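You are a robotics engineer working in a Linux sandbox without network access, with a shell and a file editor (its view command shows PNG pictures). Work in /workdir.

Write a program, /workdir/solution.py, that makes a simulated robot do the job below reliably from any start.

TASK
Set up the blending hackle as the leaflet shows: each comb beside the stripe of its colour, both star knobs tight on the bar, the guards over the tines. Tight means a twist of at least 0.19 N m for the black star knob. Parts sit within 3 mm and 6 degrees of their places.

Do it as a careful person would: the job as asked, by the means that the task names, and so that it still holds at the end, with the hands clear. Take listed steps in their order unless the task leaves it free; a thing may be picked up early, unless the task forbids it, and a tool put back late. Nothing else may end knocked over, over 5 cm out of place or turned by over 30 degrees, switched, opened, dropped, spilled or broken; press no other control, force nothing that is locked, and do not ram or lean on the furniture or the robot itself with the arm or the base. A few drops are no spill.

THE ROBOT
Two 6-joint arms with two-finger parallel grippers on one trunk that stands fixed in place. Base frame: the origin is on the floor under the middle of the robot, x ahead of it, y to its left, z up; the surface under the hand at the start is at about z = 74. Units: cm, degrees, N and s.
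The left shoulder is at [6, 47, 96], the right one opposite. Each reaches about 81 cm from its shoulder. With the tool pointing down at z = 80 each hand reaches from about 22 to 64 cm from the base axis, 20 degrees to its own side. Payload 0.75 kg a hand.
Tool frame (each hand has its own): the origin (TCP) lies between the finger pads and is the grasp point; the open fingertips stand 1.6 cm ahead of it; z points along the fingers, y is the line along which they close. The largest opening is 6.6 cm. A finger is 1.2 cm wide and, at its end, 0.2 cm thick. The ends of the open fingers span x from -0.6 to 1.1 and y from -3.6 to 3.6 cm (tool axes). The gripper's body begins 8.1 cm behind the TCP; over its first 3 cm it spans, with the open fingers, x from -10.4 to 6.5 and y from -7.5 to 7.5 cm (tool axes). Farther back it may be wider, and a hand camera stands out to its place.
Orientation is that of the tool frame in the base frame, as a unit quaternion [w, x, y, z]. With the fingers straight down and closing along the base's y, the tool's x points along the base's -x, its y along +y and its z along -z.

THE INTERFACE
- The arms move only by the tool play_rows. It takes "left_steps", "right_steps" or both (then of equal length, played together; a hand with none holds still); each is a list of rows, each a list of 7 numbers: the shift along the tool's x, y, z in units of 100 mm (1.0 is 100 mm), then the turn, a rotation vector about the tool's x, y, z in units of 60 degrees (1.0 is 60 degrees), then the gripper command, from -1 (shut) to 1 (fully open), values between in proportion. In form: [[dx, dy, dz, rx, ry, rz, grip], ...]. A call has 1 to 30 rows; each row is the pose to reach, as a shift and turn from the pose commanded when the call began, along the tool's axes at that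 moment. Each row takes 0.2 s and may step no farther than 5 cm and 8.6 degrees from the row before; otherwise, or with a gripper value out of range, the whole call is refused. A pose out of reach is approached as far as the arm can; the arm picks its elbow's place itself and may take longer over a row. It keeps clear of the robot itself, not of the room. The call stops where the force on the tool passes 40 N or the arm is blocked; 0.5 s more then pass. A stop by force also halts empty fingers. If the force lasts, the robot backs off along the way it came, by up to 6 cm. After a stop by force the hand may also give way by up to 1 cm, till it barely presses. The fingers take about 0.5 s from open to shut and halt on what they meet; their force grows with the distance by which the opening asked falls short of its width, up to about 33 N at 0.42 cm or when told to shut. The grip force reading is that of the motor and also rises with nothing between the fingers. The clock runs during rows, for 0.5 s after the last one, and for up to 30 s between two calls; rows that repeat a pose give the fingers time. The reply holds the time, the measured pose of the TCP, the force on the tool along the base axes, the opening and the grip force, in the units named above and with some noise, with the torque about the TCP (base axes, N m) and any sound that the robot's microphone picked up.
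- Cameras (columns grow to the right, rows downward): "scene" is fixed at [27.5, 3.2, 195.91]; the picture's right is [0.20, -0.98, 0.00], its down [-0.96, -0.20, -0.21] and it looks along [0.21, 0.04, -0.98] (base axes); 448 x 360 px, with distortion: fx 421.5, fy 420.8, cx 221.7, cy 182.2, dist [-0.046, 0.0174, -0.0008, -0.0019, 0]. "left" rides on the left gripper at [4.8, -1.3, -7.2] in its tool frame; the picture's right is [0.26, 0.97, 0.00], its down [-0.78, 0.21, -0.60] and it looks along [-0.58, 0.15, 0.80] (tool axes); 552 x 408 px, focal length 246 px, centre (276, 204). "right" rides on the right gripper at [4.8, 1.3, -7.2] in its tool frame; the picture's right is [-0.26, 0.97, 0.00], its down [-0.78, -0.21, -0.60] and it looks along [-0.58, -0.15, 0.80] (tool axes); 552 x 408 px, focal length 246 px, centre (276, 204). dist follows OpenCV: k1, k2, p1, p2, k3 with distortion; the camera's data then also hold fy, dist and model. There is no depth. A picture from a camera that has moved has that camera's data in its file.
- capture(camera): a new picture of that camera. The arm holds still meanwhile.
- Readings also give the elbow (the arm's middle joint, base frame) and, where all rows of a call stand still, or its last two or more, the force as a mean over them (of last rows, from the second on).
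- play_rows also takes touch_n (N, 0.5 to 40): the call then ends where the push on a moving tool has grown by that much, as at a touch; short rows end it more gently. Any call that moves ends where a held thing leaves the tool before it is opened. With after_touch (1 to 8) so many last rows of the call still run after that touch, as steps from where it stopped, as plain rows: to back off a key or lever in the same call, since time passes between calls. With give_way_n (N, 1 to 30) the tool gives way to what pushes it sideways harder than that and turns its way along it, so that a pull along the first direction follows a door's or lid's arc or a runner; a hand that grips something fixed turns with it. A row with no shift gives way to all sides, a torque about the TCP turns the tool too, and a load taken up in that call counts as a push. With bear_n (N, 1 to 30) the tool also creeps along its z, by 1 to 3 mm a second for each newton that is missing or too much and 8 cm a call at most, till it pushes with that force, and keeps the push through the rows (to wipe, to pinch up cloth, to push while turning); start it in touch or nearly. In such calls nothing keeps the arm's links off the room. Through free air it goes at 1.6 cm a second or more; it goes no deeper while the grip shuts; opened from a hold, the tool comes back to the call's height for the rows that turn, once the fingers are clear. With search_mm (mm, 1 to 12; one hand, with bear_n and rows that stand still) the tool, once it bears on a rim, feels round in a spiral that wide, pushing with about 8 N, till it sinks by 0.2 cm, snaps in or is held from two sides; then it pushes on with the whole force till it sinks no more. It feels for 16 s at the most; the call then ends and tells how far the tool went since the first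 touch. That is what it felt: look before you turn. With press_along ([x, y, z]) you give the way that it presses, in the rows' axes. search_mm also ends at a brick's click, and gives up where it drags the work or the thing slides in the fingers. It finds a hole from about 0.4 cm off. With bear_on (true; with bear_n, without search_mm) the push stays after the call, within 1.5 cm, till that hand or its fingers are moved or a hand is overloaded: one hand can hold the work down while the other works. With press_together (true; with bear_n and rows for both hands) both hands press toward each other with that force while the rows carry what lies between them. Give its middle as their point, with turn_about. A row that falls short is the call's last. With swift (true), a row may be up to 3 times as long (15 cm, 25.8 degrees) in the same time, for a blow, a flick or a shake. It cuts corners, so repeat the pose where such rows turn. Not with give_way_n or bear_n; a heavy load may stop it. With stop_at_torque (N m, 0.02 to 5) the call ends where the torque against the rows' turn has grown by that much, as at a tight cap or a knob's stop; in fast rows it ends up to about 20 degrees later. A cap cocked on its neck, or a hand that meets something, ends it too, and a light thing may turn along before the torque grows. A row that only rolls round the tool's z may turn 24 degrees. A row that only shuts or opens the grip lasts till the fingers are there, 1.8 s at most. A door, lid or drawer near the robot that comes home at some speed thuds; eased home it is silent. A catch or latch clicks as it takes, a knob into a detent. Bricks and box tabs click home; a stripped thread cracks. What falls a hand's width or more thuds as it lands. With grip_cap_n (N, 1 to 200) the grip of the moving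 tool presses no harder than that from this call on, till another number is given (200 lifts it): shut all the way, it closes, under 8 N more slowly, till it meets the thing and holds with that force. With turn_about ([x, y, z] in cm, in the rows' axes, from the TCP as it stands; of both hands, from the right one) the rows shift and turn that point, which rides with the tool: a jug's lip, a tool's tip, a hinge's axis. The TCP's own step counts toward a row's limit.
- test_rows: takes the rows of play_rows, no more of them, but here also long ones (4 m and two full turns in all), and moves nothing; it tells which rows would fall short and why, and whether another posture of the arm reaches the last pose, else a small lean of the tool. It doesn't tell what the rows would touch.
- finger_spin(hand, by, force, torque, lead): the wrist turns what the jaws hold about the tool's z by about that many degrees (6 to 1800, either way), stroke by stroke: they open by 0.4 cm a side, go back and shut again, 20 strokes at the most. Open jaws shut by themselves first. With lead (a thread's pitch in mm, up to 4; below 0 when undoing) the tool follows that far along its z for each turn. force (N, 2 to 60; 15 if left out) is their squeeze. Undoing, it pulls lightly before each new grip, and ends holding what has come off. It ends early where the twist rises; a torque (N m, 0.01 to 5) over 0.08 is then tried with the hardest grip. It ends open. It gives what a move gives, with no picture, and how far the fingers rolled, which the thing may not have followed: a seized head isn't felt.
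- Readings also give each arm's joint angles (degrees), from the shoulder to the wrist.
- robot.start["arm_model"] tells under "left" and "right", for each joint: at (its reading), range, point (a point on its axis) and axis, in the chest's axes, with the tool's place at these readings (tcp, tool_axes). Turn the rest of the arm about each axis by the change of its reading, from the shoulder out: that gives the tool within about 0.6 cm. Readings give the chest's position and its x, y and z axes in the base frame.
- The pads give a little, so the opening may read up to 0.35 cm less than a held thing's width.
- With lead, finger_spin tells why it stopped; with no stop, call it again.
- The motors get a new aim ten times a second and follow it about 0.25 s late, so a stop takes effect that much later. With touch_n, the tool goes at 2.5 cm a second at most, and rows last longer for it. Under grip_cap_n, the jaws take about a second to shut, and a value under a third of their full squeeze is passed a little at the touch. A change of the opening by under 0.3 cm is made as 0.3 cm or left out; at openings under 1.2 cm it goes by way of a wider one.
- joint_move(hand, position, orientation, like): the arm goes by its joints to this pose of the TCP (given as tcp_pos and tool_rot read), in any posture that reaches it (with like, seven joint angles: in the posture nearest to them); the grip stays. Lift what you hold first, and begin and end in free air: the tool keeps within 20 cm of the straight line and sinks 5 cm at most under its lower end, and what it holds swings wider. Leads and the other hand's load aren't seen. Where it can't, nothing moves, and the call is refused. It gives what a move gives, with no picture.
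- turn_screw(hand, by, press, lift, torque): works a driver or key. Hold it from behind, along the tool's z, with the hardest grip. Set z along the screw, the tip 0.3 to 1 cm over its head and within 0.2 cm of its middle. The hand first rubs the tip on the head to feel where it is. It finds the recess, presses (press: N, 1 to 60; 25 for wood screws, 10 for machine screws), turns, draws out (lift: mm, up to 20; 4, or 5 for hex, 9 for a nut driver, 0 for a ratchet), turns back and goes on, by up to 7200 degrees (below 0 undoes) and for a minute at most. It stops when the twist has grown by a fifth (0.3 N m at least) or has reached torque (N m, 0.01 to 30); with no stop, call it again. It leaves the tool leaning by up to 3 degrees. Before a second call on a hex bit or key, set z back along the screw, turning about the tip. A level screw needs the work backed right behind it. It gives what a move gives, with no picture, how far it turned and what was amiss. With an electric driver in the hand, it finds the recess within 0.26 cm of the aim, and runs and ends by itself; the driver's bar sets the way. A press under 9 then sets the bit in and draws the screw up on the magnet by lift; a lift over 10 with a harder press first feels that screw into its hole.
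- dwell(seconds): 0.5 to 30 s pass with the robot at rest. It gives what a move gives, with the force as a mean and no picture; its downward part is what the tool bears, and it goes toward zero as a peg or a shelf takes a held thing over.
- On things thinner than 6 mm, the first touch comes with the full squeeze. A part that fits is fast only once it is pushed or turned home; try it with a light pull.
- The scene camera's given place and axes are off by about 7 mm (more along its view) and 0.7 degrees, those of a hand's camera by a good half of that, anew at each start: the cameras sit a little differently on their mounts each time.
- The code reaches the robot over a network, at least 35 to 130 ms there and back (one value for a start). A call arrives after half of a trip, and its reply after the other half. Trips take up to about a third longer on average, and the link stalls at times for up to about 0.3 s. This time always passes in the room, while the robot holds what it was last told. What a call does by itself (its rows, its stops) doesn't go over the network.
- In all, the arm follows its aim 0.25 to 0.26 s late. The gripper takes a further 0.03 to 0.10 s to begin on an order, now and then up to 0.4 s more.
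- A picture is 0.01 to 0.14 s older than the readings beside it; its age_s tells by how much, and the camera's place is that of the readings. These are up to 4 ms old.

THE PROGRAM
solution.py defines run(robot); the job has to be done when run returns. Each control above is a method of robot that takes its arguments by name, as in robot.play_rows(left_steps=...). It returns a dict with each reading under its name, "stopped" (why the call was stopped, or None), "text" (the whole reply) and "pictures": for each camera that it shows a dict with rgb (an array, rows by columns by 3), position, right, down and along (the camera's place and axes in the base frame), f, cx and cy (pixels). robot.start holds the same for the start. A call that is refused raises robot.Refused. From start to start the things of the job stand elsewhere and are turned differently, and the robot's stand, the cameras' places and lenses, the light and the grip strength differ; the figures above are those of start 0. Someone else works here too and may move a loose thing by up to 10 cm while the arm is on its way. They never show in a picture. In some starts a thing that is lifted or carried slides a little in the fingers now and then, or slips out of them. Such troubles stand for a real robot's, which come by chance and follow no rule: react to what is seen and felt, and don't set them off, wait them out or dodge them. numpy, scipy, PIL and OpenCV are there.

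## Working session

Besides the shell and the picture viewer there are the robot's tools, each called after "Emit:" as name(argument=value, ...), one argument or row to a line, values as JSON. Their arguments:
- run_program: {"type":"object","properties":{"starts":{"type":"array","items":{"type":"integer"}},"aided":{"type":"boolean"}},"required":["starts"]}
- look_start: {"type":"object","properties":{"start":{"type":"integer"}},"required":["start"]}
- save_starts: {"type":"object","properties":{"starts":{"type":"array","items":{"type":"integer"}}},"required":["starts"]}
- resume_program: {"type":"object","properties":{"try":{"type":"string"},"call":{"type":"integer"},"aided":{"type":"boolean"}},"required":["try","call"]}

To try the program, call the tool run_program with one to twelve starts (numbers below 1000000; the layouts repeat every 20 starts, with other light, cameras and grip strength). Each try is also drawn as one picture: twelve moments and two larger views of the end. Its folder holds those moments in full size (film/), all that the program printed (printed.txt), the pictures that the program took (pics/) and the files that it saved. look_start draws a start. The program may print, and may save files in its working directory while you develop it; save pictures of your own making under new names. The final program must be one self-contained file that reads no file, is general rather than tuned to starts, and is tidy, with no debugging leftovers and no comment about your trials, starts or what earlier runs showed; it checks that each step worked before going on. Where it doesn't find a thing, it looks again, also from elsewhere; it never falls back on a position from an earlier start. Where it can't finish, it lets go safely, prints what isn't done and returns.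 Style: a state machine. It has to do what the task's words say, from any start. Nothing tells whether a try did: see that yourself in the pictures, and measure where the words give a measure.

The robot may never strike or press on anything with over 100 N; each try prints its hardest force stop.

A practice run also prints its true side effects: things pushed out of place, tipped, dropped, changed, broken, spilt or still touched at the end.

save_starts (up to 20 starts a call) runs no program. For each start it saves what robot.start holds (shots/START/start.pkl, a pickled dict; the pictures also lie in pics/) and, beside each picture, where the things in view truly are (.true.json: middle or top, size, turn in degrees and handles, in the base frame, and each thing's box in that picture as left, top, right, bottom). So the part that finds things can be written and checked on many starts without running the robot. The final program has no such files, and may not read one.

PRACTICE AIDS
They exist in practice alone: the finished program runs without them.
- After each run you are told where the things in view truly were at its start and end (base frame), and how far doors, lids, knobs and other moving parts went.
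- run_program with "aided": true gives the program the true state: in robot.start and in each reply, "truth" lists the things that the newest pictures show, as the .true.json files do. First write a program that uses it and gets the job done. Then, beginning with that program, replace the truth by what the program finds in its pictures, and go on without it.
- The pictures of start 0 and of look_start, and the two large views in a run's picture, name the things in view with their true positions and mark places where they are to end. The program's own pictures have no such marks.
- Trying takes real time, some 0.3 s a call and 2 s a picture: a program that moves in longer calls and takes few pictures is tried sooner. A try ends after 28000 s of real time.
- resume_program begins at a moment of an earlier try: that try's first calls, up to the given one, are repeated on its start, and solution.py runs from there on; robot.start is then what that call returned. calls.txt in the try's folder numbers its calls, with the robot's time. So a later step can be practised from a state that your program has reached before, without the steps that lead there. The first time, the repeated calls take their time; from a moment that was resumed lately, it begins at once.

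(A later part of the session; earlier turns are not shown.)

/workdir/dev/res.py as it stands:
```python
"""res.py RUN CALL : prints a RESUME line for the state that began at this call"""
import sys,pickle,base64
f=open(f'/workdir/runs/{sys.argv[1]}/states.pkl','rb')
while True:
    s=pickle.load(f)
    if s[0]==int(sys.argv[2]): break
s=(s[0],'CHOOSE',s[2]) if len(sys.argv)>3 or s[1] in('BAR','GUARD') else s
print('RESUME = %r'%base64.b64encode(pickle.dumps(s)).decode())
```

```bash
cd /workdir && cat src/90_job.py | head -520
```

```text
# ------------------------------------------------------------------ the job

FIRM = (0.3, 0.23)  # N m, over the twist that a knob is to have: at first, and for fingers that slip before that
FIRM_STROKES = 3  # so many strokes have to meet it
KNOB_RIM, KNOB_REST = STUD_TOP - BAR_HEIGHT, 0.6  # over its seat: on top of the stud, and on the thread's start
TURNING_DEPTH = 0.87  # the fingers turn a knob by its lobes, and keep well off the bar
NEAR_SEAT = 0.22  # a knob that is seen no higher over its seat may be on the bar
GUARD_RIM, GUARD_REST = GUARD_HEIGHT - GUARD_ROOF, 0.4  # over its seat: on top of the tines, and nearly down on them
GUARD_GRASPS = [(GUARD_GRIP, lean) for lean in (LEAN, 6, 20, 0, 30)] + [(2.5, lean) for lean in (20, 27, 34)]
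SHALLOW_DEPTH = 0.85  # the fingers take a guard on its side in a tray from above the tray's rim and ribs
LIGHT_DEPTH = 1.1  # the fingers move a hanging guard by its top, and so keep off the other one
GUARD_SHIFT, GUARD_ROLL = 0.2, 3.5  # a guard that is farther off lengthwise, or rolled more, is adjusted
EASY_REACH = 57.0  # this far from its shoulder a hand still reaches the table upright
SETBACKS, MOST_PULLS, MOST_DRAGS, MOST_TRIES, MOST_STEPS = 20, 30, 2, 16, 250


class State(enum.Enum):
    CALIBRATE, SURVEY, CHOOSE, STAGE, TOW, DRAG, COMB, BAR, KNOB, TIGHTEN, GUARD, ADJUST = range(12)
    INSPECT, RECOVER, FINISH, END = range(12, 16)


STEPS = {BLUE_COMB: State.COMB, RED_COMB: State.COMB, BAR: State.BAR, KNOB: State.KNOB, GUARD: State.GUARD}


class Job(Hands):
    """The state machine. Each state has a method of its name, which checks its work and gives the next state."""

    def __init__(self, robot):
        super().__init__(robot)
        self.robot = robot
        self.kind = None  # of the part that is next by the leaflet
        self.slack = []  # the knobs that are on their studs and not tight yet
        self.towed_to = None
        self.pulls = self.low_strokes = self.firm_strokes = self.setbacks = 0

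    def run(self):
        state = State.CALIBRATE
        for count in itertools.count():
            state = self.step(state if count < MOST_STEPS else State.FINISH)
            if state is State.END:
                break

    def step(self, state):
        try:
            return getattr(self, state.name.lower())()
        except (Trouble, self.robot.Refused, ValueError, LookupError) as trouble:
            print(f"{state.name.lower()}: {trouble}")
            self.setbacks += 1
            if state is State.FINISH:
                return State.END
            if self.setbacks >= SETBACKS:
                return State.FINISH
            return State.CHOOSE if isinstance(trouble, Rethink) else State.RECOVER

    def calibrate(self):
        """Has each hand's camera find its fingers, if need be against other backgrounds."""
        for arm in self.arms:
            found = arm.find_fingers(self.robot.start["pictures"][arm.name])
            for survey, number in itertools.product(range(2), range(3)):
                if not found:
                    arm.go(lookout(arm, number, survey), straight=False)
                    found = arm.find_fingers()
            if not found:
                print(f"calibrate: the {arm.name} camera does not show its fingers")
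                return State.FINISH
        return State.SURVEY

    def survey(self):
        self.park(*self.arms)
        for arm in self.arms:
            arm.opening = OPEN
        views = self.look_round()
        if self.kind:
            self.review([self.kind])
            if self.empty_seats(BAR):
                self.review(list(SEATS)[:list(SEATS).index(self.kind)])
        self.take_stock(views)
        return State.CHOOSE

    def review(self, kinds):
        """Looks anew which seats of these kinds are taken."""
        views = []
        for kind in kinds:
            for seat in SEATS[kind]:
                known = self.sitter(kind, seat)
                pose = self.seated(kind, seat, [] if kind is GUARD else views, but=self.loose)
                if known and pose is None:
                    self.unseat(known)
                    self.slack = [knob for knob in self.slack if knob is not known]
                elif known and kind is GUARD:
                    known.pose = pose
                elif pose is not None and not known:
                    self.fitted.append(Part(kind, seat if kind is KNOB else pose))
                    self.slack += self.fitted[-1:] * (kind is KNOB)

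    def unseat(self, part):
        """Has a fitted part count as loose again, so that it is put on once more."""
        part.pose = self.block @ part.pose
        self.fitted.remove(part)
        self.loose.append(part)

    def askew(self, tries=MOST_TRIES):
        """The guards on the tines, tried less often than this, that are not well within their bounds."""
        return [part for part in self.fitted if part.kind is GUARD and part.tries < tries and (
            abs(part.pose[0, 3]) > GUARD_SHIFT or tilt_of(part.pose) > GUARD_ROLL)]

    def choose(self):
        if self.askew():
            return State.ADJUST
        self.kind = KNOB if self.slack else next((kind for kind in SEATS if self.empty_seats(kind)), None)
        if self.kind is None:
            return State.INSPECT
        if self.parts(KNOB) and not self.knob_at_hand() and not self.slack and (self.kind is KNOB or self.setbacks < 2):
            return State.STAGE
        if self.towed_to is None or not within(self.block, self.towed_to, 4, 10):
            return State.TOW
        if self.slack:
            return State.TIGHTEN
        if not self.parts(self.kind):
            raise Trouble(f"no {self.kind.name} is to be seen")
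        return State.DRAG if self.hemmed() else STEPS[self.kind]

    # -- the block

    def tow(self):
        """One step towards having the block where both arms reach all of its places."""
        fault, pull = Tow(self).plan()
        for bar in self.parts(BAR):
            if self.pulls < MOST_PULLS and Tow(self, [bar]).plan()[0] < fault - 0.5:
                self.pulls += 1
                return self.pass_on(self.nearest_arm(bar.pose), bar, flat(self.front + 20, self.wall + 9, TABLE, 0))
        if pull is None or self.pulls >= MOST_PULLS:
            self.towed_to = self.block
            return State.CHOOSE
        self.pulls += 1
        self.pull(*pull)
        return State.TOW

    def pull(self, side, end, heading, length):
        """Drags the block by a stud, with the fingers closing along the way."""
        arm, way = self.left if side > 0 else self.right, turn(z=heading)[:3, 0]
        handle = shift(end * STUD_X, 0, 1.25 + BAR_HEIGHT * (not self.empty_seats(BAR)))
        point = (self.block @ handle)[:3, 3]
        bearing = arm.bearing(point)
        across = bearing + wrap(heading + 90 - bearing, 180)
        # A nearly straight arm feels its own friction as a large force, so the hand leans till the elbow is bent.
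        most = 42 - 16 * abs(np.cos(np.radians(heading - bearing)))
        lean = next((lean for lean in range(0, 44, 2) if min(
            arm.solve(hand_pose(point + step, across, lean, bearing))[2] for step in (0, length * way))
            > (55 if lean < most else 36)), 44)
        lift = 0.012 * lean * abs(np.cos(np.radians(heading - bearing)))

        def grasp(block):
            return hand_pose((block @ handle)[:3, 3] + [0, 0, lift], across, lean, bearing) @ shift(z=0.85)

        self.make_way(arm)
        arm.opening = 4.0
        self.travel({arm: arm.nearest(grasp(self.block) @ shift(z=-6))})
        before = self.block
        start = grasp(self.see_seat(arm.view(), np.eye(4)))
        if not within(before, self.block, 1.5, 4):
            return
        grip([arm], 2.2)
        arm.go(start @ shift(z=-2.5), start, speed=1.0)
        grip([arm], 0)
        force, origin, stops = np.zeros(3), arm.tips, 0
        for step in range(int(length / 2) + 6):
            gone = (arm.tips - origin) @ way
            if gone > length - 0.6 or arm.width < 0.3 or stops > 2:
                break
            goal = arm.nearest(shift(*way * min(gone + min(0.7 + 0.5 * step, 2), length)) @ start)
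            stops += not arm.go(goal, speed=0.8, free=False, push=np.r_[force[:2], 7], may_stop=True)
            force = arm.push()
        arm.go(arm.pose, free=False)
        grip([arm], 2.4)
        self.block = shift(*(arm.tips - origin)[:2]) @ self.block
        self.calibration.add("block", self.block)
        arm.opening = 4.0
        arm.go(arm.nearest(arm.pose @ shift(z=-3)), speed=1.5)
        self.travel({arm: lookout(arm, 3)})
        self.see_seat(arm.view(), np.eye(4))

    # -- the parts

    def relay(self, kind):
        """The place behind the block where the hands pass a part to each other."""
        along = self.block @ turn(z=0 if self.block[1, 0] > 0 else 180)
        return along @ shift(0, -RELAY, TABLE - BLOCK_TOP + kind.height)

    def pass_on(self, arm, part, wish, cramp=None):
        """Moves a part to free ground near the wish."""
        grasps = self.grasps_towards(arm, part, wish)
        if grasps is None:
            raise Trouble(f"the fingers can't get at the {part.kind.name}")
        self.make_way(arm)
        self.take(part, {arm: grasps})
        self.put_down(wish, cramp)
        return State.CHOOSE

    def elbow_room(self, kind, pose):
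        """How far a hand on the middle of a long part in this pose keeps from the block and from what is on that."""
        grasp = facing(pose, self.nearest_arm(pose)) @ kind.grasps(BAR_LEAN)[0]
        return self.clearance(grasp, kind.opening, self.obstacles([TRAY, *self.loose]))

    def hemmed(self):
        """The long parts of the next kind that lie flat on the table where there is no room to take them."""
        return [part for part in self.parts(self.kind) if self.kind in (BAR, GUARD) and part.drags < MOST_DRAGS
                and abs(part.pose[2, 0]) < 0.1 and not part.on_block() and not self.in_tray(part.pose)
                and self.elbow_room(part.kind, part.pose) < 0]

    def drag(self):
        """Drags a hemmed part into the open, by an end or with the hand tilted away from what is beside it."""
        def burden(arm, grasp):
            return self.strain(arm, part.pose @ grasp, kind.opening, obstacles) + 5 * abs(grasp[2, 1])

        part = self.hemmed()[0]
        part.drags += 1
        kind, obstacles = part.kind, self.obstacles([part])
        ways = itertools.product((14, 26, 38), np.multiply((0, 0.25, 0.45), -kind.size[0]), (0, 15, -15))
        grasps = [grasp for lean, x, roll in ways for grasp in kind.grasps(lean, x, roll=roll)]
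        arm, grasp = min(itertools.product(self.arms, grasps), key=lambda choice: burden(*choice))
        if np.isfinite(burden(arm, grasp)):
            self.make_way(arm)
            self.take(part, {arm: [grasp]}, lift=0.3)
            start = flat(*part.pose[:2, 3], TABLE + kind.height, yaw_of(part.pose))
            spot = next((spot for _, spot in self.free_spots(kind, start)
                         if apart(start, spot) < 10 and self.elbow_room(kind, spot) > 1.5), start)
            arm.go(arm.nearest(spot @ inverse(start) @ arm.pose), speed=0.6, free=False, may_stop=True)
            self.let_go().pose = spot
        return State.CHOOSE

    def knob_arm(self):
        """The hand that is to fit the next knob. Each serves the stud on its side, the left one first."""
        seats = self.empty_seats(KNOB)
        return self.left if len(seats) > 1 else self.nearest_arm(self.block @ seats[0])

    def knob_at_hand(self):
        arm, knob = self.knob_arm(), self.queue(KNOB)[0]
        return (arm.distance(knob.pose[:3, 3]) < EASY_REACH and arm.side * knob.pose[1, 3] > 22
                and not toppled(knob.pose) and self.grasp_for(arm, knob, KNOB.grasps(LEAN)) is not None)

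    def stage(self):
        """One step towards having the next knob upright beside the hand that is to fit it.

        That is done early, since the hands pass it to each other where the block and its tines will be."""
        arm, knob = self.knob_arm(), self.queue(KNOB)[0]
        beside = flat(self.front + 8, 52 * arm.side, TABLE + KNOB.height, 0)
        if self.grasps_towards(arm, knob, beside):
            return self.pass_on(arm, knob, beside)
        between = flat(self.front + 5, 0, TABLE + KNOB.height, 0) if self.towed_to is None else self.relay(KNOB)
        return self.pass_on(self.other(arm), knob, shift(y=2 * arm.side) @ between)

    def turned_for(self, arm, seat):
        """The seat, turned the way that suits the hand that holds its part."""
        ways = [seat @ turn(z=angle) for angle in arm.part.kind.turns]
        best = self.easiest(arm, [self.block @ way @ inverse(arm.hold) for way in ways], 0)
        if best is None:
            raise Trouble(f"the {arm.part.kind.name}'s place is out of reach")
        return ways[best]

    def confirm(self, arm, seat):
        """Lets go of the held part and looks whether it sits in its seat. Then it counts as fitted."""
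        part = self.let_go()
        pose = self.seated(part.kind, seat, [], arm, [part])
        if pose is None:
            raise Trouble(f"the {part.kind.name} does not sit in its place")
        self.loose.remove(part)
        self.fitted.append(part)
        part.pose = pose

    def queue(self, kind):
        """The loose parts of a kind in their turn: any that lies on the block, then the nearest to their hand."""
        arms = [self.knob_arm()] if kind is KNOB else self.arms
        return sorted(self.parts(kind),
                      key=lambda part: (not part.on_block(), min(arm.distance(part.pose[:3, 3]) for arm in arms)))

    def comb(self):
        """Fills the farthest empty pocket, with a comb that the hand can take at the lean that it needs there."""
        combs = self.queue(self.kind)
        arm = self.nearest_arm(combs[0].pose)
        seat = max(self.empty_seats(self.kind), key=lambda seat: arm.distance((self.block @ seat)[:3, 3]))
        lean = next((lean for lean in range(4, 44, 2) if any(
            arm.reaches(self.block @ seat @ shift(z=2.5) @ grasp) for grasp in self.kind.grasps(lean))), 44) + 3
        grasps = self.kind.grasps(lean)
        comb = next((comb for comb in combs if self.grasp_for(arm, comb, grasps) is not None), None)
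        if comb is None:
            return self.pass_on(arm, combs[0], flat(47, 54 * arm.side, TABLE + self.kind.height, 0))
        self.make_way(arm)
        self.take(comb, {arm: grasps})
        seat = self.turned_for(arm, seat)
        place = self.block @ seat
        self.approach(seat, POCKET_DEPTH, 0.5 * np.sign((arm.shoulder - place[:3, 3]) @ place[:3, 0]))
        self.lower(seat, POCKET_DEPTH, snug=False)
        self.confirm(arm, seat)
        return State.CHOOSE

    def bar(self):
        """Takes the bar with both hands. Unless it lies well for that, one hand first puts it behind the block."""
        def leftwards(pose):
            return pose @ turn(z=0 if pose[1, 0] > 0 else 180)

        def cramp(pose):
            return sum(self.strain(arm, leftwards(pose) @ grasp, BAR.opening, obstacles, 1)
                       for arm, (grasp,) in choices.items())

        bar = self.queue(BAR)[0]
        bar.pose, obstacles = leftwards(bar.pose), self.obstacles([bar])
        choices = {self.right: BAR.grasps(BAR_LEAN, -BAR_GRIP)[:1], self.left: BAR.grasps(BAR_LEAN, -BAR_GRIP)[1:]}
        if cramp(bar.pose) > 4 + 2 * bar.tries:
            bar.tries += 1
            return self.pass_on(self.nearest_arm(bar.pose), bar, self.relay(BAR), cramp)
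        self.take(bar, choices)
        seat = SEATS[BAR][0] @ turn(z=0 if self.block[1, 0] > 0 else 180)
        self.approach(seat, STUD_TOP)
        self.lower(seat, STUD_TOP, feel=True)
        self.confirm(self.right, seat)
        return State.CHOOSE

    def knob(self):
        arm, knob = self.knob_arm(), self.queue(KNOB)[0]
        seat = max(self.empty_seats(KNOB), key=lambda seat: arm.side * (self.block @ seat)[1, 3])
        self.make_way(arm)
        self.take(knob, {arm: KNOB.grasps(LEAN)})
        held = seat @ turn(z=180 * (seat[0, 3] > 0) + yaw_of(KNOB.grasps(LEAN)[0] @ arm.hold))
        self.approach(held, KNOB_RIM)
        self.lower(held, KNOB_RIM, KNOB_REST, feel=True)
        self.stroke(arm, arm.pose @ arm.hold @ turn(z=-STROKE) @ inverse(arm.hold), KNOB_REST)
        self.slack.append(knob)
        self.fitted.append(knob)
        knob.pose, arm.part = seat @ shift(z=KNOB_REST), None
        return State.TIGHTEN

    def stroke(self, arm, goal, height):
        """Turns the knob in the fingers, and counts the stroke if the wrist met a firm twist with the knob on the bar.

        While it is high on its thread they press it down, lest it be lifted off. Only a slow stroke feels the twist."""
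        low, firm = height < NEAR_SEAT, float(np.interp(self.low_strokes, (11, 16), FIRM))
        arm.go(goal, speed=1.2 if low else 3.5, free=False, push=np.array([0, 0, -4.0 * (height > 0.3)]),
               may_stop=True, stop_at_torque=firm)
        if low:
            self.low_strokes += 1
            self.firm_strokes += "torque" in (arm.reply["stopped"] or "") or arm.twist() > firm

    def tighten(self):
        """Turns a knob down its stud, stroke by stroke, till the wrist feels the twist that it is to have."""
        knob = self.slack[0]
        seat = flat(*knob.pose[:2, 3], SEATS[KNOB][0][2, 3], 180 * (knob.pose[0, 3] > 0))
        place, height = self.block @ seat, knob.pose[2, 3] - seat[2, 3]
        arm = self.nearest_arm(place)

        def grasp(angle):
            return arm.nearest(place @ shift(z=height) @ turn(z=angle) @ KNOB.grasps(LEAN, depth=TURNING_DEPTH)[0])

        if arm.opening > 0:
            self.make_way(arm)
            arm.opening = KNOB.opening
            self.travel({arm: arm.nearest(shift(z=3) @ grasp(0))})
            place = self.see_seat(arm.view(), seat)
            arm.go(grasp(0), speed=1.0)
        for _ in range(50):
            grip([arm], KNOB.width + 0.9)
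            arm.go(grasp(STROKE))
            view = arm.view()
            place = self.see_seat(view, seat)
            fit = KNOB.fit_seated(view, place @ shift(z=height), self.screens([knob]))
            if fit.share < 0.45:
                raise Trouble("the knob is not on its stud")
            height = difference(place, fit.pose)[2]
            knob.pose = seat @ shift(z=height)
            for _ in range(3):
                if not within(arm.pose, grasp(STROKE), 0.3, 5):
                    arm.go(grasp(STROKE))
            grip([arm], 0)
            self.stroke(arm, grasp(-STROKE), height)
            if self.firm_strokes >= FIRM_STROKES or not KNOB.fills(arm.width):
                break
        held = KNOB.fills(arm.width)
        grip([arm], KNOB.width + 0.9 if held else 0)
        if held:
            arm.go(grasp(0))
        self.rise([arm], 3)
        grip([arm], KNOB.opening)
        if self.firm_strokes < FIRM_STROKES:
            raise Rethink("the knob is not tight yet")
        self.slack.remove(knob)
        self.low_strokes = self.firm_strokes = 0
        return State.CHOOSE

    def guard(self):
        """Covers the farther row of tines first, with the nearer guard unless the other may lie on it.

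        A guard that has fallen is turned upright on the way."""
        guards = self.queue(GUARD)
        guard = guards[0] if guards[0].pose[2, 3] > guards[-1].pose[2, 3] - 0.6 else guards[-1]
        arm = self.nearest_arm(guard.pose)
        seat = max(self.empty_seats(GUARD), key=lambda seat: (self.block @ seat)[0, 3])
        depth = SHALLOW_DEPTH if guard.kind is SIDEWAYS and self.in_tray(guard.pose) else None
        roll = np.degrees(np.arcsin(guard.pose[2, 1]))
        options = [guard.kind.grasps(lean, -x, depth, -np.sign(roll) * back)
                   for x, lean in GUARD_GRASPS for back in np.arange(0, abs(roll) + 4, 12)]
        grasps = [grasp for pair in options for grasp in pair if pair is options[0] or any(
            arm.reaches(self.block @ seat @ shift(z=3) @ way) for way in pair)]
        if self.grasp_for(arm, guard, grasps) is None:
            return self.pass_on(arm, guard, shift(y=10 * arm.side) @ self.relay(guard.kind))
        self.make_way(arm)
        self.take(guard, {arm: grasps})
        while guard.kind is not GUARD:
            arm = self.roll_over(arm)
        seat = self.turned_for(arm, seat)
        self.approach(seat, GUARD_RIM)
        self.lower(seat, GUARD_RIM, GUARD_REST)
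        self.centre(self.aim(seat))
        self.confirm(arm, seat)
        return State.CHOOSE

    def adjust(self):
        """Brings a guard that hangs off the middle of its tines nearer to it: first lengthwise, then across."""
        guard = self.askew()[0]
        guard.tries += 1
        seat = min(SEATS[GUARD], key=lambda seat: apart(seat, guard.pose))
        arm, screens = self.nearest_arm(self.block @ seat), self.screens([guard, BLOCK])
        hanging = facing(self.block @ guard.pose, arm)
        way = 0 if abs(guard.pose[0, 3]) > GUARD_SHIFT else int(np.sign(hanging[2, 1]))
        grasps = [shift(y=0.2 * way) @ GUARD.grasps(lean, depth=LIGHT_DEPTH)[0] for lean in range(12, 44, 3)]
        farthest = GUARD.plumb(hanging) @ shift(1, 0, 3)
        grasp = next((grasp for grasp in grasps if arm.reaches(farthest @ grasp)), grasps[-1])
        self.make_way(arm)
        arm.opening = min(GUARD_WIDTH + 1 + 2 * GUARD_WEIGHT * abs(hanging[2, 1]), GUARD.opening + 0.2)
        self.travel({arm: shift(z=1.6) @ GUARD.plumb(hanging) @ grasp})
        hanging = GUARD.follow(arm.view(), hanging, screens)
        self.move_over(self.centre({arm: GUARD.plumb(hanging) @ grasp}), [shift()], 0.4)
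        if way:
            self.push_across(arm, hanging, way, guard.leads[way], screens)
        else:
            grip([arm], 0)
            arm.go(shift(z=0.2) @ shift(*-guard.pose[0, 3] * self.block[:3, 0]) @ arm.pose, speed=0.3, free=False)
            grip([arm], GUARD.opening)
        self.rise([arm], 2.5)
        pose = self.seated(GUARD, seat, [], arm)
        if pose is None:
            raise Trouble("the guard does not sit in its place")
        guard.pose = pose
        if way:
            guard.leads[way] += 0.5 * way * facing(self.block @ pose, arm)[2, 1] * (GUARD_WEIGHT - GUARD_ROOF)
        return State.CHOOSE

    @staticmethod
    def push_across(arm, hanging, way, lead, screens):
        """Pushes a guard to where it hangs level: the hand stands beyond that and shuts part way, so one finger pushes.

        The fingers are finer than the arm's joints. These settle once they have moved, so that is done first."""
        wide = arm.opening
        grip([arm], wide - 0.4)
        grip([arm], wide)
        plumb = GUARD.plumb(GUARD.follow(arm.view(), hanging, screens))
        beyond = way * apply(inverse(plumb), arm.tips)[1] - lead
        grip([arm], np.clip(GUARD_WIDTH + 2 * beyond, GUARD_WIDTH, wide - 0.3))
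        grip([arm], wide)

    # -- the end

    def inspect(self):
        """Looks over all seats once more. A guard that has come off or hangs askew is put on again."""
        self.kind = GUARD
        self.review([kind for kind in SEATS if kind is not BAR])
        lacking = [kind for kind in SEATS if self.empty_seats(kind)]
        if lacking:
            return State.SURVEY if lacking == [GUARD] else State.FINISH
        return State.ADJUST if self.askew() else State.FINISH

    def recover(self):
        """Puts back what is held and gets the hands clear, so that the table can be looked over anew."""
        for holder in self.holders()[:1]:
            part = holder.part
            with contextlib.suppress(Trouble):
                if not any(part.kind.fills(arm.width) for arm in self.holders()):
                    self.let_go()
                elif part.on_block():
                    self.put_down(flat(self.front + 10, 35 * holder.side, TABLE + part.kind.height, yaw_of(part.pose)))
                else:
                    self.set_down(lambda arm: part.pose @ inverse(arm.hold))
        if self.holders():
            self.let_go()
        for arm in self.arms:
            if arm.opening == 0:
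                grip([arm], arm.width + 1.4)
        return State.SURVEY

    def finish(self):
        self.recover()
        self.park(*self.arms)
        left = [f"{len(self.empty_seats(kind))} x {kind.name} not fitted" for kind in SEATS if self.empty_seats(kind)]
        left += ["a knob is not tight"] * bool(self.slack) + ["a guard hangs askew"] * bool(self.askew(np.inf))
        print("Not done: " + ", ".join(left) if left else "The hackle is set up.")
        return State.END


def run(robot):
    Job(robot).run()
```

```bash
cd /workdir && cat src/70_hands.py
```

```text
# ------------------------------------------------------------------ handling the parts

RETREAT = 4.5  # a hand looks at a part from this far before its grasp
TRIALS = np.r_[np.zeros((3, 2)), ring(0.1, 0, 4)[:, :2], ring(0.18, 0, 4, 45)[:, :2]]  # offsets from a seat, in turn
# How a part may have slid in the fingers: the share of its edges under which that is tried, its drops, its swings.
SLIDES = [(0.93, (0, 0.4, 0.8, 1.3), (0,)), (0.93, (0, 0.4, 0.8, 1.3), (6, -6, 14, -14)), (0.75, (-0.5, -1), (0,))]


def lean_of(tool):
    return np.degrees(np.arctan2(-tool[2, 0], -tool[2, 2]))


def excess_lean(tool):
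    return lean_of(tool) - np.clip(lean_of(tool), *LEANS)


class Hands(Room):
    """Moves the hands among the things; takes parts, carries them, fits them and sets them down."""

    def __init__(self, robot):
        super().__init__(robot)
        self.failures = []  # the tool poses in which the fingers did not get a part

    def holders(self):
        return [arm for arm in self.arms if arm.part]

    def nearest_arm(self, pose):
        return min(self.arms, key=lambda arm: arm.distance(pose[:3, 3]))

    @staticmethod
    def lowest(arm, pose):
        """The height of the lowest point of the hand at this pose, with what it holds."""
        shapes = [*finger_screens(pose, arm.opening), (pose, [PALM])]
        if arm.part:
            shapes.append((pose @ arm.hold, arm.part.kind.bodies))
        return min(apply(place, body.corners)[:, 2].min() for place, bodies in shapes for body in bodies)

    def raised(self, arm, pose):
        for _ in range(2):
            pose = arm.nearest(shift(z=max(0, SAFE - self.lowest(arm, pose))) @ pose)
        return pose

    def travel(self, goals):
        """Leads the hands to their goals, high over all things. Two hands with one part go straight."""
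        paths = {}
        for arm, goal in goals.items():
            ends = [arm.solve(self.raised(arm, pose)) for pose in (arm.pose, goal)]
            way = np.linspace(*ends, 2 if len(self.holders()) == 2 else 8)
            paths[arm] = arm.route([*(self.raised(arm, arm.pose_at(angles)) for angles in way), goal],
                                   2.5 if arm.part else 3.5)
        drive(paths)

    @staticmethod
    def rise(arms, height):
        drive({arm: arm.route([arm.nearest(shift(z=height) @ arm.pose)], 1.2) for arm in arms})

    def park(self, *arms):
        away = [arm for arm in arms if apart(arm.pose, lookout(arm, 0)) > 2]
        if away:
            self.travel({arm: lookout(arm, 0) for arm in away})

    def other(self, arm):
        return self.right if arm is self.left else self.left

    def make_way(self, arm):
        self.park(self.other(arm))

    def clearance(self, pose, opening, obstacles):
        """How far the hand keeps from the obstacles and from the wall at the table's right end."""
        shapes = [*finger_screens(pose, opening), (pose, [PALM, WRIST])]
        return min(min(body.distance(apply(inverse(place), obstacles)).min(),
                       apply(place, body.corners)[:, 1].min() - self.wall)
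                   for place, bodies in shapes for body in bodies)

    def strain(self, arm, wanted, opening, obstacles, tipping=20.0):
        """How ill a tool pose suits the arm among the obstacles. The hand may be tipped so far to reach it."""
        pose = arm.nearest(wanted)
        angles, tipped = arm.solve(pose), np.linalg.norm(difference(wanted, pose)[3:])
        pitch, spin = angles[4:]
        if not in_range(angles) or tipped > tipping or abs(spin) > 150:
            return np.inf
        gap = min(self.clearance(shift(z=z) @ pose, max(opening - shut, 0), obstacles)
                  for z, shut in ((0, 1.4), (0, 0), (1.5, 0), (3, 0)))
        strain = (tipped / 8 + abs(spin) / 90 + abs(spin - arm.angles[5]) / 300 + max(22 - pitch, 0) / 8
                  + 6 * max(0.7 - gap, 0))
        return strain + 3 * (gap < 0) if strain < 12 else np.inf

    def easiest(self, arm, poses, opening, but=(), tipping=20.0, burdens=0.0):
        """The number of the tool pose that suits best, or None."""
        obstacles = self.obstacles(but)
        costs = np.add([self.strain(arm, pose, opening, obstacles, tipping) for pose in poses], burdens)
        return int(costs.argmin()) if np.isfinite(costs).any() else None

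    def grasp_for(self, arm, part, grasps):
        """The best of the grasps. Early ones are liked, and so is staying as it is by a hand before the part.

        Those like one that failed are not. Of a toppled part's own grasps those are best that let it be stood up."""
        burdens = 0.4 * (np.arange(len(grasps)) // len(part.kind.turns))
        if part.kind.falls and toppled(part.pose):
            grasps = part.kind.righting_grasps(part.pose)
            burdens = np.array([(lean_of(grasp) ** 2 + lean_of(part.pose @ grasp) ** 2) / 2000
                                + abs(excess_lean(grasp)) / 8 for grasp in grasps])
        poses = [part.pose @ grasp for grasp in grasps]
        for failure in self.failures:
            burdens = burdens + [3 * (apart(pose, failure) < 2 and abs(pose[:3, 1] @ failure[:3, 1]) > 0.85)
                                 for pose in poses]
        if np.linalg.norm(arm.tips - part.pose[:3, 3]) < 2 * RETREAT:
            burdens = burdens + np.array([np.linalg.norm(difference(arm.pose, pose)[3:]) / 25 for pose in poses])
        best = self.easiest(arm, poses, part.kind.opening, [part], burdens=burdens)
        return None if best is None else grasps[best]

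    def grasps_towards(self, arm, part, wish):
        """Grasps that can take the part, with about the lean that the hand needs to reach the wish, or None."""
        kind, leans = part.kind, range(8, 41, 4)
        needed = next((lean for lean in leans if any(arm.reaches(wish @ grasp) for grasp in kind.grasps(lean))), 40)
        for lean in sorted(leans, key=lambda lean: abs(lean - needed - 3)):
            if self.grasp_for(arm, part, kind.grasps(lean)) is not None:
                return kind.grasps(lean)
        return None

    def sight(self, arm, part):
        """The pose of a loose part as the hand before it sees it."""
        view, kind = arm.view(), part.kind
        screens = self.screens([part])
        fit = kind.fit(view, part.pose, WIDEST, screens)
        if fit.share < 0.7:
            view.hide(screens)
            guesses = kind.search([view], part.pose[:2, 3] - 11, part.pose[:2, 3] + 11)[:3]
            fit = max([fit, *(kind.fit(view, guess, WIDE) for guess in guesses)], key=Fit.worth)
        fit = kind.reconsider(view, fit, part.pose, screens)
        if fit.share < kind.sure_near or fit.count < 15:
            raise Trouble(f"the {kind.name} is not where it was")
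        if fit.kind is not kind:
            part.kind, part.pose = fit.kind, fit.pose
            raise Rethink(f"the {kind.name} lies otherwise than it seemed")
        turned = difference(part.pose, fit.pose)[5]
        return fit.pose @ turn(z=wrap(turned, kind.symmetry) - turned)

    def take(self, part, choices, lift=3.0):
        """Takes a loose part; choices tells for each hand that is to hold it the grasps to choose from."""
        kind, seen = part.kind, None
        for _ in range(4):
            grasps = {arm: self.grasp_for(arm, part, options) for arm, options in choices.items()}
            if any(grasp is None for grasp in grasps.values()):
                raise (Rethink if seen else Trouble)(f"the fingers can't get at the {kind.name}")
            hovers = {arm: arm.nearest(part.pose @ grasp @ shift(z=-RETREAT)) for arm, grasp in grasps.items()}
            if seen and all(within(arm.pose, hover, 2, 25) for arm, hover in hovers.items()):
                break
            for arm in choices:
                arm.opening = max(kind.opening, 4.0)
            self.travel(hovers)
            seen = {arm: self.sight(arm, part) for arm in choices}
            before, part.pose = part.pose, next(iter(seen.values()))
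            if abs(tilt_of(before) - tilt_of(part.pose)) > 16:
                raise Rethink(f"the {kind.name} lies otherwise than it seemed")
            if any(abs(difference(part.pose, pose)[1]) > 1 for pose in seen.values()):
                raise Trouble(f"the hands disagree on where the {kind.name} is")
        else:
            raise Trouble(f"the {kind.name} does not stay in one place")
        grip(choices, kind.opening)
        goals = {arm: shift(z=max(0, TABLE - 0.1 - self.lowest(arm, seen[arm] @ grasp))) @ seen[arm] @ grasp
                 for arm, grasp in grasps.items()}
        across = next(iter(goals.values()))[:3, 1]
        upward = np.cross(across, np.cross([0, 0, 1], across))
        failures, self.failures = self.failures, [*self.failures, *goals.values()]
        self.move_over(goals, [shift(*3 * upward), shift()], 1.2)
        if any(arm.tips[2] > (goal @ TIPS)[2, 3] + 0.2 for arm, goal in goals.items()):
            landed = {arm: arm.pose for arm in choices if arm.reply[arm.name + "_contact_force"][2] > 18}
            self.move_over(goals | landed, [shift()], 0.4, free=not landed)
        grip(choices, 0)
        if not all(kind.fills(arm.width) for arm in choices):
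            raise Trouble(f"the fingers did not get the {kind.name}")
        self.failures = failures
        self.loose.remove(part)
        for arm in choices:
            arm.part = part
            arm.hold = arm.taken = kind.squared(inverse(arm.pose) @ seen[arm])
        self.rise(choices, lift)
        for arm in choices:
            self.see_held(arm, arm.view())

    def lookalikes(self, part):
        """The bodies against which a comb shows no edge: the other combs and the stripe of its colour."""
        kind = part.kind
        if kind.colour not in STRIPES:
            return []
        return [(self.block, [STRIPES[kind.colour]])] + [(pose, kind.bodies[:2]) for pose, other in self.things([part])
                                                         if other is kind]

    def see_held(self, arm, view):
        """Measures how the part lies in the fingers: much as it was taken, unless it has clearly slid or swung."""
        kind, held = arm.part.kind, arm.pose @ arm.hold
        screens = [*self.screens([arm.part, BLOCK]), view.veil(self.lookalikes(arm.part))]
        fit = max((fit_pose([view], kind.model, held, kind.play, reaches, screens, arm.pose @ arm.taken)
                   for reaches in (WIDE[-3:], WIDE)), key=Fit.worth)
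        for doubt, drops, angles in SLIDES:
            if fit.share < doubt:
                guesses = [shift(z=-drop) @ arm.pose @ TIPS @ turn(y=angle) @ inverse(TIPS) @ arm.hold
                           for drop in drops for angle in angles]
                guesses += [held @ variant for variant in kind.variants[1:3]]
                sigma = np.multiply(kind.play, [2, 1, 1, 1, 1, 1])
                slid = best_fit([view], kind.model, guesses, sigma, WIDE[1:], screens, 1)
                if slid.worth() > 1.25 * fit.worth() and slid.share > 0.72:
                    fit, arm.taken = slid, inverse(arm.pose) @ slid.pose
        if not kind.fills(arm.width) or fit.share < 0.5 and kind.tint(view, held) < -0.2:
            raise Trouble(f"the {kind.name} is not seen in the fingers")
        if fit.share > 0.5:
            arm.hold = inverse(arm.pose) @ fit.pose

    def let_go(self):
        """Opens the hands that hold a part, lifts them off it and gives the part, which counts as loose."""
        arms = self.holders()
        part = arms[0].part
        part.pose = arms[0].pose @ arms[0].hold
        grip(arms, part.kind.release)
        self.loose.append(part)
        for arm in arms:
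            arm.part = None
        self.rise(arms, 3.5)
        return part

    def meeting(self, giver, offsets):
        """The pose of the held part, in the air between the arms, in which both hands are most at ease.

        Its x points to the other arm, whose hand is to have the offsets as its poses in the part's frame."""
        def ease(pose):
            tools = [(giver, pose @ inverse(giver.hold) @ shift(z=-back)) for back in (0, RETREAT)]
            tools += [(self.other(giver), pose @ offset) for offset in offsets]
            spare = min(np.minimum(angles - JOINT_LOW, JOINT_HIGH - angles).min()
                        for angles in (arm.solve(tool) for arm, tool in tools))
            rear = max(apply(tool, np.r_[PALM.corners, WRIST.corners])[:, 0].max() for _, tool in tools)
            off_block = min(abs(apply(inverse(self.block), pose[:3, 3])[1]), 10)
            return min(spare, 15) + off_block if spare > 3 and rear < self.front + WORK_DEPTH + 5 else -np.inf

        way = np.sign(offsets[0][1, 2])
        choices = itertools.product((0, 4, 8), (0, 6, -6, 12, -12), (0, 25, -25), (45, 32, 58))
        best = max((flat(self.block[0, 3] + x, y, SAFE + 5, swing - 90 * giver.side) @ turn(x=-way * roll)
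                    for x, y, swing, roll in choices), key=ease)
        if not np.isfinite(ease(best)):
            raise Trouble("the hands can't meet")
        return best

    def roll_over(self, giver):
        """Has the other hand take a held guard from the side, which is a quarter turn towards upright for it.

        Gives that hand. Which side of a guard on its side is the top only shows once a hand is before it."""
        taker, part = self.other(giver), giver.part
        ends = turn(z=180 * (apply(inverse(giver.hold), TIPS[:3, 3])[0] > 0))
        giver.hold, giver.taken = giver.hold @ ends, giver.taken @ ends
        form = GUARD if part.kind is SIDEWAYS else SIDEWAYS
        grasp, away = form.grasps(BAR_LEAN, -GUARD_GRIP)[1], shift(z=-2 * RETREAT)
        for angle in (90, -90):
            quarter = part.kind.rolled(angle, form)
            self.make_way(giver)
            self.travel({giver: self.meeting(giver, [quarter @ grasp, quarter @ grasp @ away]) @ inverse(giver.hold)})
            self.see_held(giver, giver.view())
            pose, taker.opening = giver.pose @ giver.hold @ quarter, OPEN
            self.travel({taker: pose @ grasp @ away})
            taker.go(pose @ grasp @ shift(z=-RETREAT), speed=1.5)
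            view, screens = taker.view(), [*finger_screens(giver.pose, giver.width), (giver.pose, [PALM])]
            fit = fit_pose([view], form.model, pose, [0.3, 0.5, 0.5, 3, 3, 3], WIDEST, screens)
            if fit.share > 0.6 and not form.slot_shows(view, fit.pose, screens):
                taker.go(fit.pose @ grasp, speed=1.0)
                grip([taker], 0)
                if form.fills(taker.width):
                    break
                grip([taker], OPEN)
            taker.go(taker.pose @ away, speed=1.5)
        else:
            self.park(taker)
            raise Trouble(f"the {taker.name} hand does not get the {part.kind.name}")
        taker.hold = taker.taken = form.squared(inverse(taker.pose) @ fit.pose)
        giver.part, taker.part, part.kind, part.pose = None, part, form, fit.pose
        grip([giver], OPEN)
        giver.go(giver.nearest(giver.pose @ shift(z=-RETREAT)), speed=1.5)
        self.park(giver)
        self.see_held(taker, taker.view())
        return taker

    def put_down(self, wish, cramp=None):
        """Stands the held part on free ground near the wish, as upright as the hand's lean allows.

        cramp tells how ill a pose suits those who are to take it from there."""
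        def standing(arm, spot):
            tool = spot @ inverse(arm.hold)
            tool = tool @ TIPS @ turn(y=excess_lean(tool)) @ inverse(TIPS)
            return shift(z=TABLE - kind.bottom(tool @ arm.hold)) @ tool

        arms = self.holders()
        kind = arms[0].part.kind
        obstacles, least, best = self.obstacles(), np.inf, None
        for cost, spot in self.free_spots(kind, wish):
            for way in (spot @ turn(z=angle) for angle in kind.turns if cost + 2 < least):
                tools = [standing(arm, way) for arm in arms]
                if all(map(Arm.reaches, arms, tools)) and self.clearance(tools[0], kind.opening, obstacles) > 0.1:
                    total = cost + 3 * self.strain(arms[0], tools[0], kind.opening, obstacles)
                    if cramp and total < least:
                        total += 3 * min(cramp(way), 12)
                    if total < least:
                        least, best = total, way
        if best is None:
            raise Trouble(f"there is no room for the {kind.name}")
        self.set_down(lambda arm: standing(arm, best))

    def set_down(self, goal):
        """Carries the held part to where it rests on the ground; goal gives each hand's pose there."""
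        arms = self.holders()
        self.travel({arm: arm.nearest(shift(z=1.5) @ goal(arm)) for arm in arms})
        for arm in arms:
            self.see_held(arm, arm.view())
        drive({arm: arm.route([arm.nearest(shift(z=-0.15) @ goal(arm))], 0.6) for arm in arms}, free=False)
        self.let_go()

    def see_seat(self, view, seat):
        """The seat as the view has it, or as it is reckoned while known things hide the block."""
        edges = apply(self.block, block_model(apply(inverse(self.block), view.eye))[:, :3])
        block = self.see_block(view) if view.shows(edges, self.screens([BLOCK])).sum() >= 18 else self.block
        if block is None:
            raise Trouble("the block is not where it was")
        return block @ seat

    def aim(self, seat):
        """Looks with each holding hand, and gives the pose that it would have with the part seated.

        A part in two hands pivots in their fingers, so there each hand keeps its lean and minds its own end,
        and what they disagree on lengthwise is shared."""
        goals, arms = {}, self.holders()
        for arm in arms:
            view = arm.view()
            self.see_held(arm, view)
            place = self.see_seat(view, seat)
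            goal = place @ inverse(arm.hold if len(arms) == 1 else arm.taken)
            goals[arm] = shift(*apply(place @ inverse(arm.hold), arm.foot) - apply(goal, arm.foot)) @ goal
        misses = {arm: self.miss(arm, goal) @ place[:3, 0] for arm, goal in goals.items()}
        shared = np.mean(list(misses.values()))
        return {arm: shift(*(misses[arm] - shared) * place[:3, 0]) @ goal for arm, goal in goals.items()}

    @staticmethod
    def miss(arm, goal):
        return apply(arm.pose, arm.foot) - apply(goal, arm.foot)

    def centre(self, goals):
        """Brings the hands right over their goals with the wrists alone, whose joints stick the least.

        Gives the goals straight under the poses that the hands then have."""
        for _ in range(5):
            steps = {arm: (-self.miss(arm, goal) * [1, 1, 0], difference(arm.pose, goal)[5])
                     for arm, goal in goals.items()}
            if all(np.linalg.norm(offset) < 0.045 and abs(spin) < 0.5 for offset, spin in steps.values()):
                break
            drive({arm: arm.route([arm.swung(offset) @ turn(z=spin)])
                   for arm, (offset, spin) in steps.items()})
        return {arm: shift(z=-self.miss(arm, goal)[2]) @ arm.pose for arm, goal in goals.items()}

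    def hover(self, seat, height):
        """Brings the held part to this height over its seat, by looking and moving in turn. Gives the hands' goals."""
        for _ in range(5):
            goals = self.aim(seat)
            misses = np.array([self.miss(*goal) for goal in goals.items()])
            if np.linalg.norm(misses[:, :2], axis=1).max() < 0.12 and np.abs(misses[:, 2] - height).max() < 0.25:
                break
            self.move_over(goals, [shift(z=height)], 0.5)
        return goals

    @staticmethod
    def move_over(goals, offsets, speed, **options):
        drive({arm: arm.route([arm.nearest(offset @ goal) for offset in offsets], speed)
               for arm, goal in goals.items()}, **options)

    def approach(self, seat, rim, berth=0.0):
        """Carries the held part to just over the rim that it has to pass. High up it keeps a berth lengthwise."""
        aside = shift(*berth * (self.block @ seat)[:3, 0])
        self.travel({arm: self.raised(arm, aside @ self.block @ seat @ inverse(arm.hold)) for arm in self.holders()})
        goals = self.aim(seat)
        height = max(min(self.miss(*goal)[2] for goal in goals.items()) - 1, rim + 1)
        self.move_over(goals, [aside @ shift(z=height), aside @ shift(z=(height + rim + 1) / 2), shift(z=rim + 1)], 1.5)

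    def lower(self, seat, rim, rest=0.0, snug=True, feel=False):
        """Lowers the held part into its seat, from over the rim that it has to pass, to where it comes to rest.

        A snug part is centred first and taken past the rim by a step of its own.
        With feel, a hand that is left on the rim again feels round for the way in."""
        def sinks(targets, depth):
            self.move_over(targets, [shift(z=depth)], 0.4, free=False)
            limit = max(min((rim + rest) / 2, rest + 0.45), depth + 0.35)
            for arm, goal in goals.items():
                if feel and attempt > 1 and self.miss(arm, goal)[2] > limit:
                    arm.feel()
                    grip(goals, 0)
            return all(self.miss(arm, goal)[2] < limit for arm, goal in goals.items())

        for attempt, (x, y) in enumerate(TRIALS):
            goals = self.hover(seat @ shift(x, y), rim + 0.3)
            if not snug or sinks(self.centre(goals), max(rim - 0.6, rest - 0.2)):
                if snug and rim - 0.6 < rest - 0.2 or sinks(goals, rest - 0.2):
                    return
            self.move_over(goals, [shift(z=rim + 0.9)], 0.6)
        raise Trouble(f"the {self.holders()[0].part.kind.name} does not go into its place")

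    def vantage(self, arm, kind, place, screens, views):
        """A pose, high over all things and unlike those of the views, that shows a seat well from aslant."""
        foot, scores = apply(place, kind.middle), []
        for pose, merit in kind.vantages(place, arm):
            pose = self.raised(arm, pose)
            if arm.reaches(pose):
                view = arm.outlook(pose)
                points = apply(place, kind.seated_model(apply(inverse(place), view.eye))[:, :3])
                fresh = all(np.linalg.norm(view.eye - other.eye) > 6 for other in views)
                aslant = unit(view.eye - foot)[2] < 0.93
                scores.append((view.shows(points, screens).sum() * fresh * aslant * merit, pose))
        if not scores:
            raise Trouble(f"the {kind.name}'s place can't be looked at")
        return max(scores, key=lambda score: score[0])[1]

    def seated(self, kind, seat, views, arm=None, but=()):
        """The pose on the block of a part that sits in the seat, or None.

        Views are taken as far as those at hand don't do, and added to them. A known part may be hidden."""
        arm, shares, pose = arm or self.nearest_arm(self.block @ seat), [], None
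        known = self.sitter(kind, seat)
        screens = self.screens([BLOCK, known, *but])
        for number in range(len(views) + 3):
            if number == len(views):
                if len(shares) >= 2 and np.mean(shares) < 0.6:
                    break
                self.make_way(arm)
                arm.opening = OPEN
                self.travel({arm: self.vantage(arm, kind, self.block @ seat, screens, views)})
                views.append(arm.view())
                views[-1].block = self.see_seat(views[-1], np.eye(4))
            view = views[number]
            fit = kind.fit_seated(view, view.block @ seat, screens)
            if fit.expected >= 25 and unit(view.eye - apply(fit.pose, kind.middle))[2] < 0.95:
                pose, shares = inverse(view.block) @ fit.pose, [*shares, fit.share]
                if fit.share > 0.75:
                    return pose
        if len(shares) >= 2 and np.mean(shares) > 0.66:
            return pose
        return known.pose if known and np.mean(shares or [1]) > kind.sure_still else None
```

```bash
cd /workdir && cat tmp/d1.py; cat dev/g.py; cat dev/resume.sh; tail -40 runs/045_start713/log.txt | cut -c1-220; ls -la runs/045_start713
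```

```text
import sys; sys.path.insert(0,'/workdir/dev')
from g import *
import time
run='043_start717'
def trial(kind,pose,label):
    j=job_at(g,run,386); j.kind=kind if kind is BAR else GUARD
    if kind is BAR: part=j.parts(BAR)[0]
    else:
        part=j.parts(GUARD)[0]; part.kind=kind; j.loose.remove(j.parts(BAR)[0])
    if pose is not None: part.pose=pose(j)
    got={}
    j.make_way=lambda a:None
    def take(p,ch,lift):
        (a,(G,)),=ch.items(); got.update(a=a,G=G,gap=j.clearance(a.nearest(p.pose@G),kind.opening,j.obstacles([p])),start=p.pose); j.loose.remove(p)
        a.angles=a.solve(a.nearest(p.pose@G)); a.go=lambda *x,**k:None
    j.take=take; j.let_go=lambda: part
    t=time.time()
    if not j.hemmed(): print(label,'not hemmed, room %.1f'%j.elbow_room(kind,part.pose)); return
    j.drag()
    if got: print(label,got['a'].name,'x %.1f roll %.0f lean %.0f gap %.2f'%((got['G']@TIPS)[0,3],np.degrees(got['G'][2,1]),lean_of(got['G']),got['gap']),'drag',part.pose[:2,3]-got['start'][:2,3],'%.1fs'%(time.time()-t))
    else: print(label,'NO GRASP')
trial(BAR,None,'real')
for kind in (BAR,GUARD,SIDEWAYS):
  for gap in (0.3,1.0,2.0,3.0,4.0):
    for along in (0,3,7):
        trial(kind,lambda j: j.block@shift(along,-(4.8+gap+kind.size[1]/2),TABLE-BLOCK_TOP+kind.height),f'{kind.name[-5:]} gap {gap} along {along}:')
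"""from g import * : the present sources and the dev tools"""
import sys; sys.path.insert(0,'/workdir/dev')
from play import *; from tools import *
g=fresh(); globals().update({k:v for k,v in g.items() if k not in('print','run') and not k.startswith('__')})
def runs(pat): return sorted((d.split('/')[-1] for p in pat.split(',') for d in glob.glob('/workdir/runs/'+p)),key=lambda d:(d[:3],int(d.split('start')[1])))
def D(v,items,scale=2,crop=None,gamma=.8): return draw(g,v,items,scale=scale,crop=crop,gamma=gamma)
GREEN,REDC,CYAN=(0,255,0),(255,0,0),(0,255,255)
def rep_iter(run):
    f=open(f'/workdir/runs/{run}/replies.pkl','rb'); n=-1
    while True:
        try: k,kw,rep=pickle.load(f)
        except Exception: break
        if isinstance(rep,str): continue
        n+=1; yield n,k,kw,rep
#!/bin/bash
# resume.sh RUN CALL "python before hooks" ["python after hooks"]
cd /workdir; { cat src/[0-9]*.py; echo; python dev/res.py $1 $2; echo "$3"; cat dev/hooks.py; echo "$4"; } > solution.py; python -m py_compile solution.py
  seated #519r share 0.90 n 27 CONFIRM blue comb True shares [0.9] views 1 [-0.    0.   -0.    0.01  0.01 -0.  ]
  seated #519r share 0.88 n 23 CONFIRM blue comb True shares [0.88] views 1 [-0.   -0.02 -0.   -0.07  0.02  0.01]
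    #520 t909 r rows 21 tip [ 29.12 -34.92 106.21] miss [0.12 0.08 0.21] lean 10 w 6.55 F [5.4, 3.9, 3.1] 
    #521 t912 l rows 13 tip [37.2   9.01 88.05] miss [0.05 0.1  0.03] lean 10 w 6.58 F [-3.5, 4.8, 0.9] 
  see_block #522l share 1.00 n 294 [38.53 -4.39 77.6 ] yaw 107 tilt 0 surprise 0 resid [-0.04 -0.03  0.05  0.28  0.19  0.05]
  seated #522l share 0.91 n 67 CONFIRM blue comb True shares [0.91] views 2 [-0.02 -0.02  0.   -0.08  0.05  0.14]
  seated #519r share 0.94 n 64 CONFIRM red comb True shares [0.94] views 2 [ 0.06 -0.01  0.02 -0.   -0.2  -0.16]
  seated #519r share 0.86 n 25 CONFIRM red comb True shares [0.86] views 2 [-0.   -0.05  0.   -0.18  0.    0.1 ]
  seated #519r share 0.77 n 20 CONFIRM red comb True shares [0.77] views 2 [-0.   -0.02 -0.   -0.05  0.02 -0.06]
  seated #522l share 0.92 n 49 CONFIRM red comb True shares [0.92] views 2 [-0.03 -0.01  0.01 -0.02  0.1   0.05]
  spot  share 0.83 n 109 bar edge 27.1 
      [56.97 -7.33 75.32] yaw 104 tilt 4 0.96 137
      [56.91 -7.31 75.4 ] yaw 103 tilt 4 0.95 136
      [56.92 -7.31 75.39] yaw 103 tilt 4 0.95 136
      [56.31 -6.33 75.94] yaw 105 tilt 4 0.85 122
      [ 57.47 -10.56  75.79] yaw 105 tilt 4 0.84 120
      [ 58.13 -13.13  75.76] yaw 105 tilt 4 0.83 109
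      -> 1
  spot  share 0.41 n 40 guard edge 27.1 
      [ 48.6  -38.66  78.1 ] yaw 6 tilt 2 0.98 109
      [ 48.08 -33.46  78.35] yaw 5 tilt 2 0.98 101
      [ 48.6  -38.6   77.96] yaw 6 tilt 2 0.98 109
      [ 48.1  -33.22  77.92] yaw 6 tilt 2 0.98 102
      [ 53.63 -38.18  78.06] yaw 5 tilt 2 0.74 75
      [ 53.87 -32.62  77.7 ] yaw 5 tilt 2 0.70 56
      [ 40.1  -33.29  77.76] yaw 95 tilt 5 0.47 53
      [39.15 57.32 77.73] yaw -1 tilt 4 0.41 40
      -> 2
  spot  share 0.64 n 18 knob edge 27.1 
      [35.49 52.11 76.29] yaw 16 tilt 1 0.97 30
      [ 43.11 -49.85  76.13] yaw 69 tilt 0 0.64 18
      [ 43.08 -49.77  76.17] yaw -1 tilt 0 0.71 20
      [35.52 52.12 76.54] yaw 8 tilt 1 0.97 30
      -> 2
=== CHOOSE #522 t912 real 930
  askew   
=== BAR #522 t912 real 930
!!! bar: the fingers can't get at the bar
=== RECOVER #522 t912 real 930
real time 930
total 16692
drwxr-xr-x   2 agent agent     4096 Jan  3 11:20 .
drwxr-xr-x 183 agent agent     4096 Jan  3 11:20 ..
-rw-r--r--   1 agent agent    10961 Jan  1  1970 calls.txt
-rw-r--r--   1 agent agent  1245936 Jan  1  1970 film.png
-rw-r--r--   1 agent agent    88689 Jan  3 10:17 log.txt
-rw-r--r--   1 agent agent      380 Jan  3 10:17 printed.txt
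-rw-r--r--   1 agent agent   139772 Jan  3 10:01 solution.py
-rw-r--r--   1 agent agent 10139059 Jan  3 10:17 states.pkl
-rw-r--r--   1 agent agent  5440497 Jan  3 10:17 views.pkl
```

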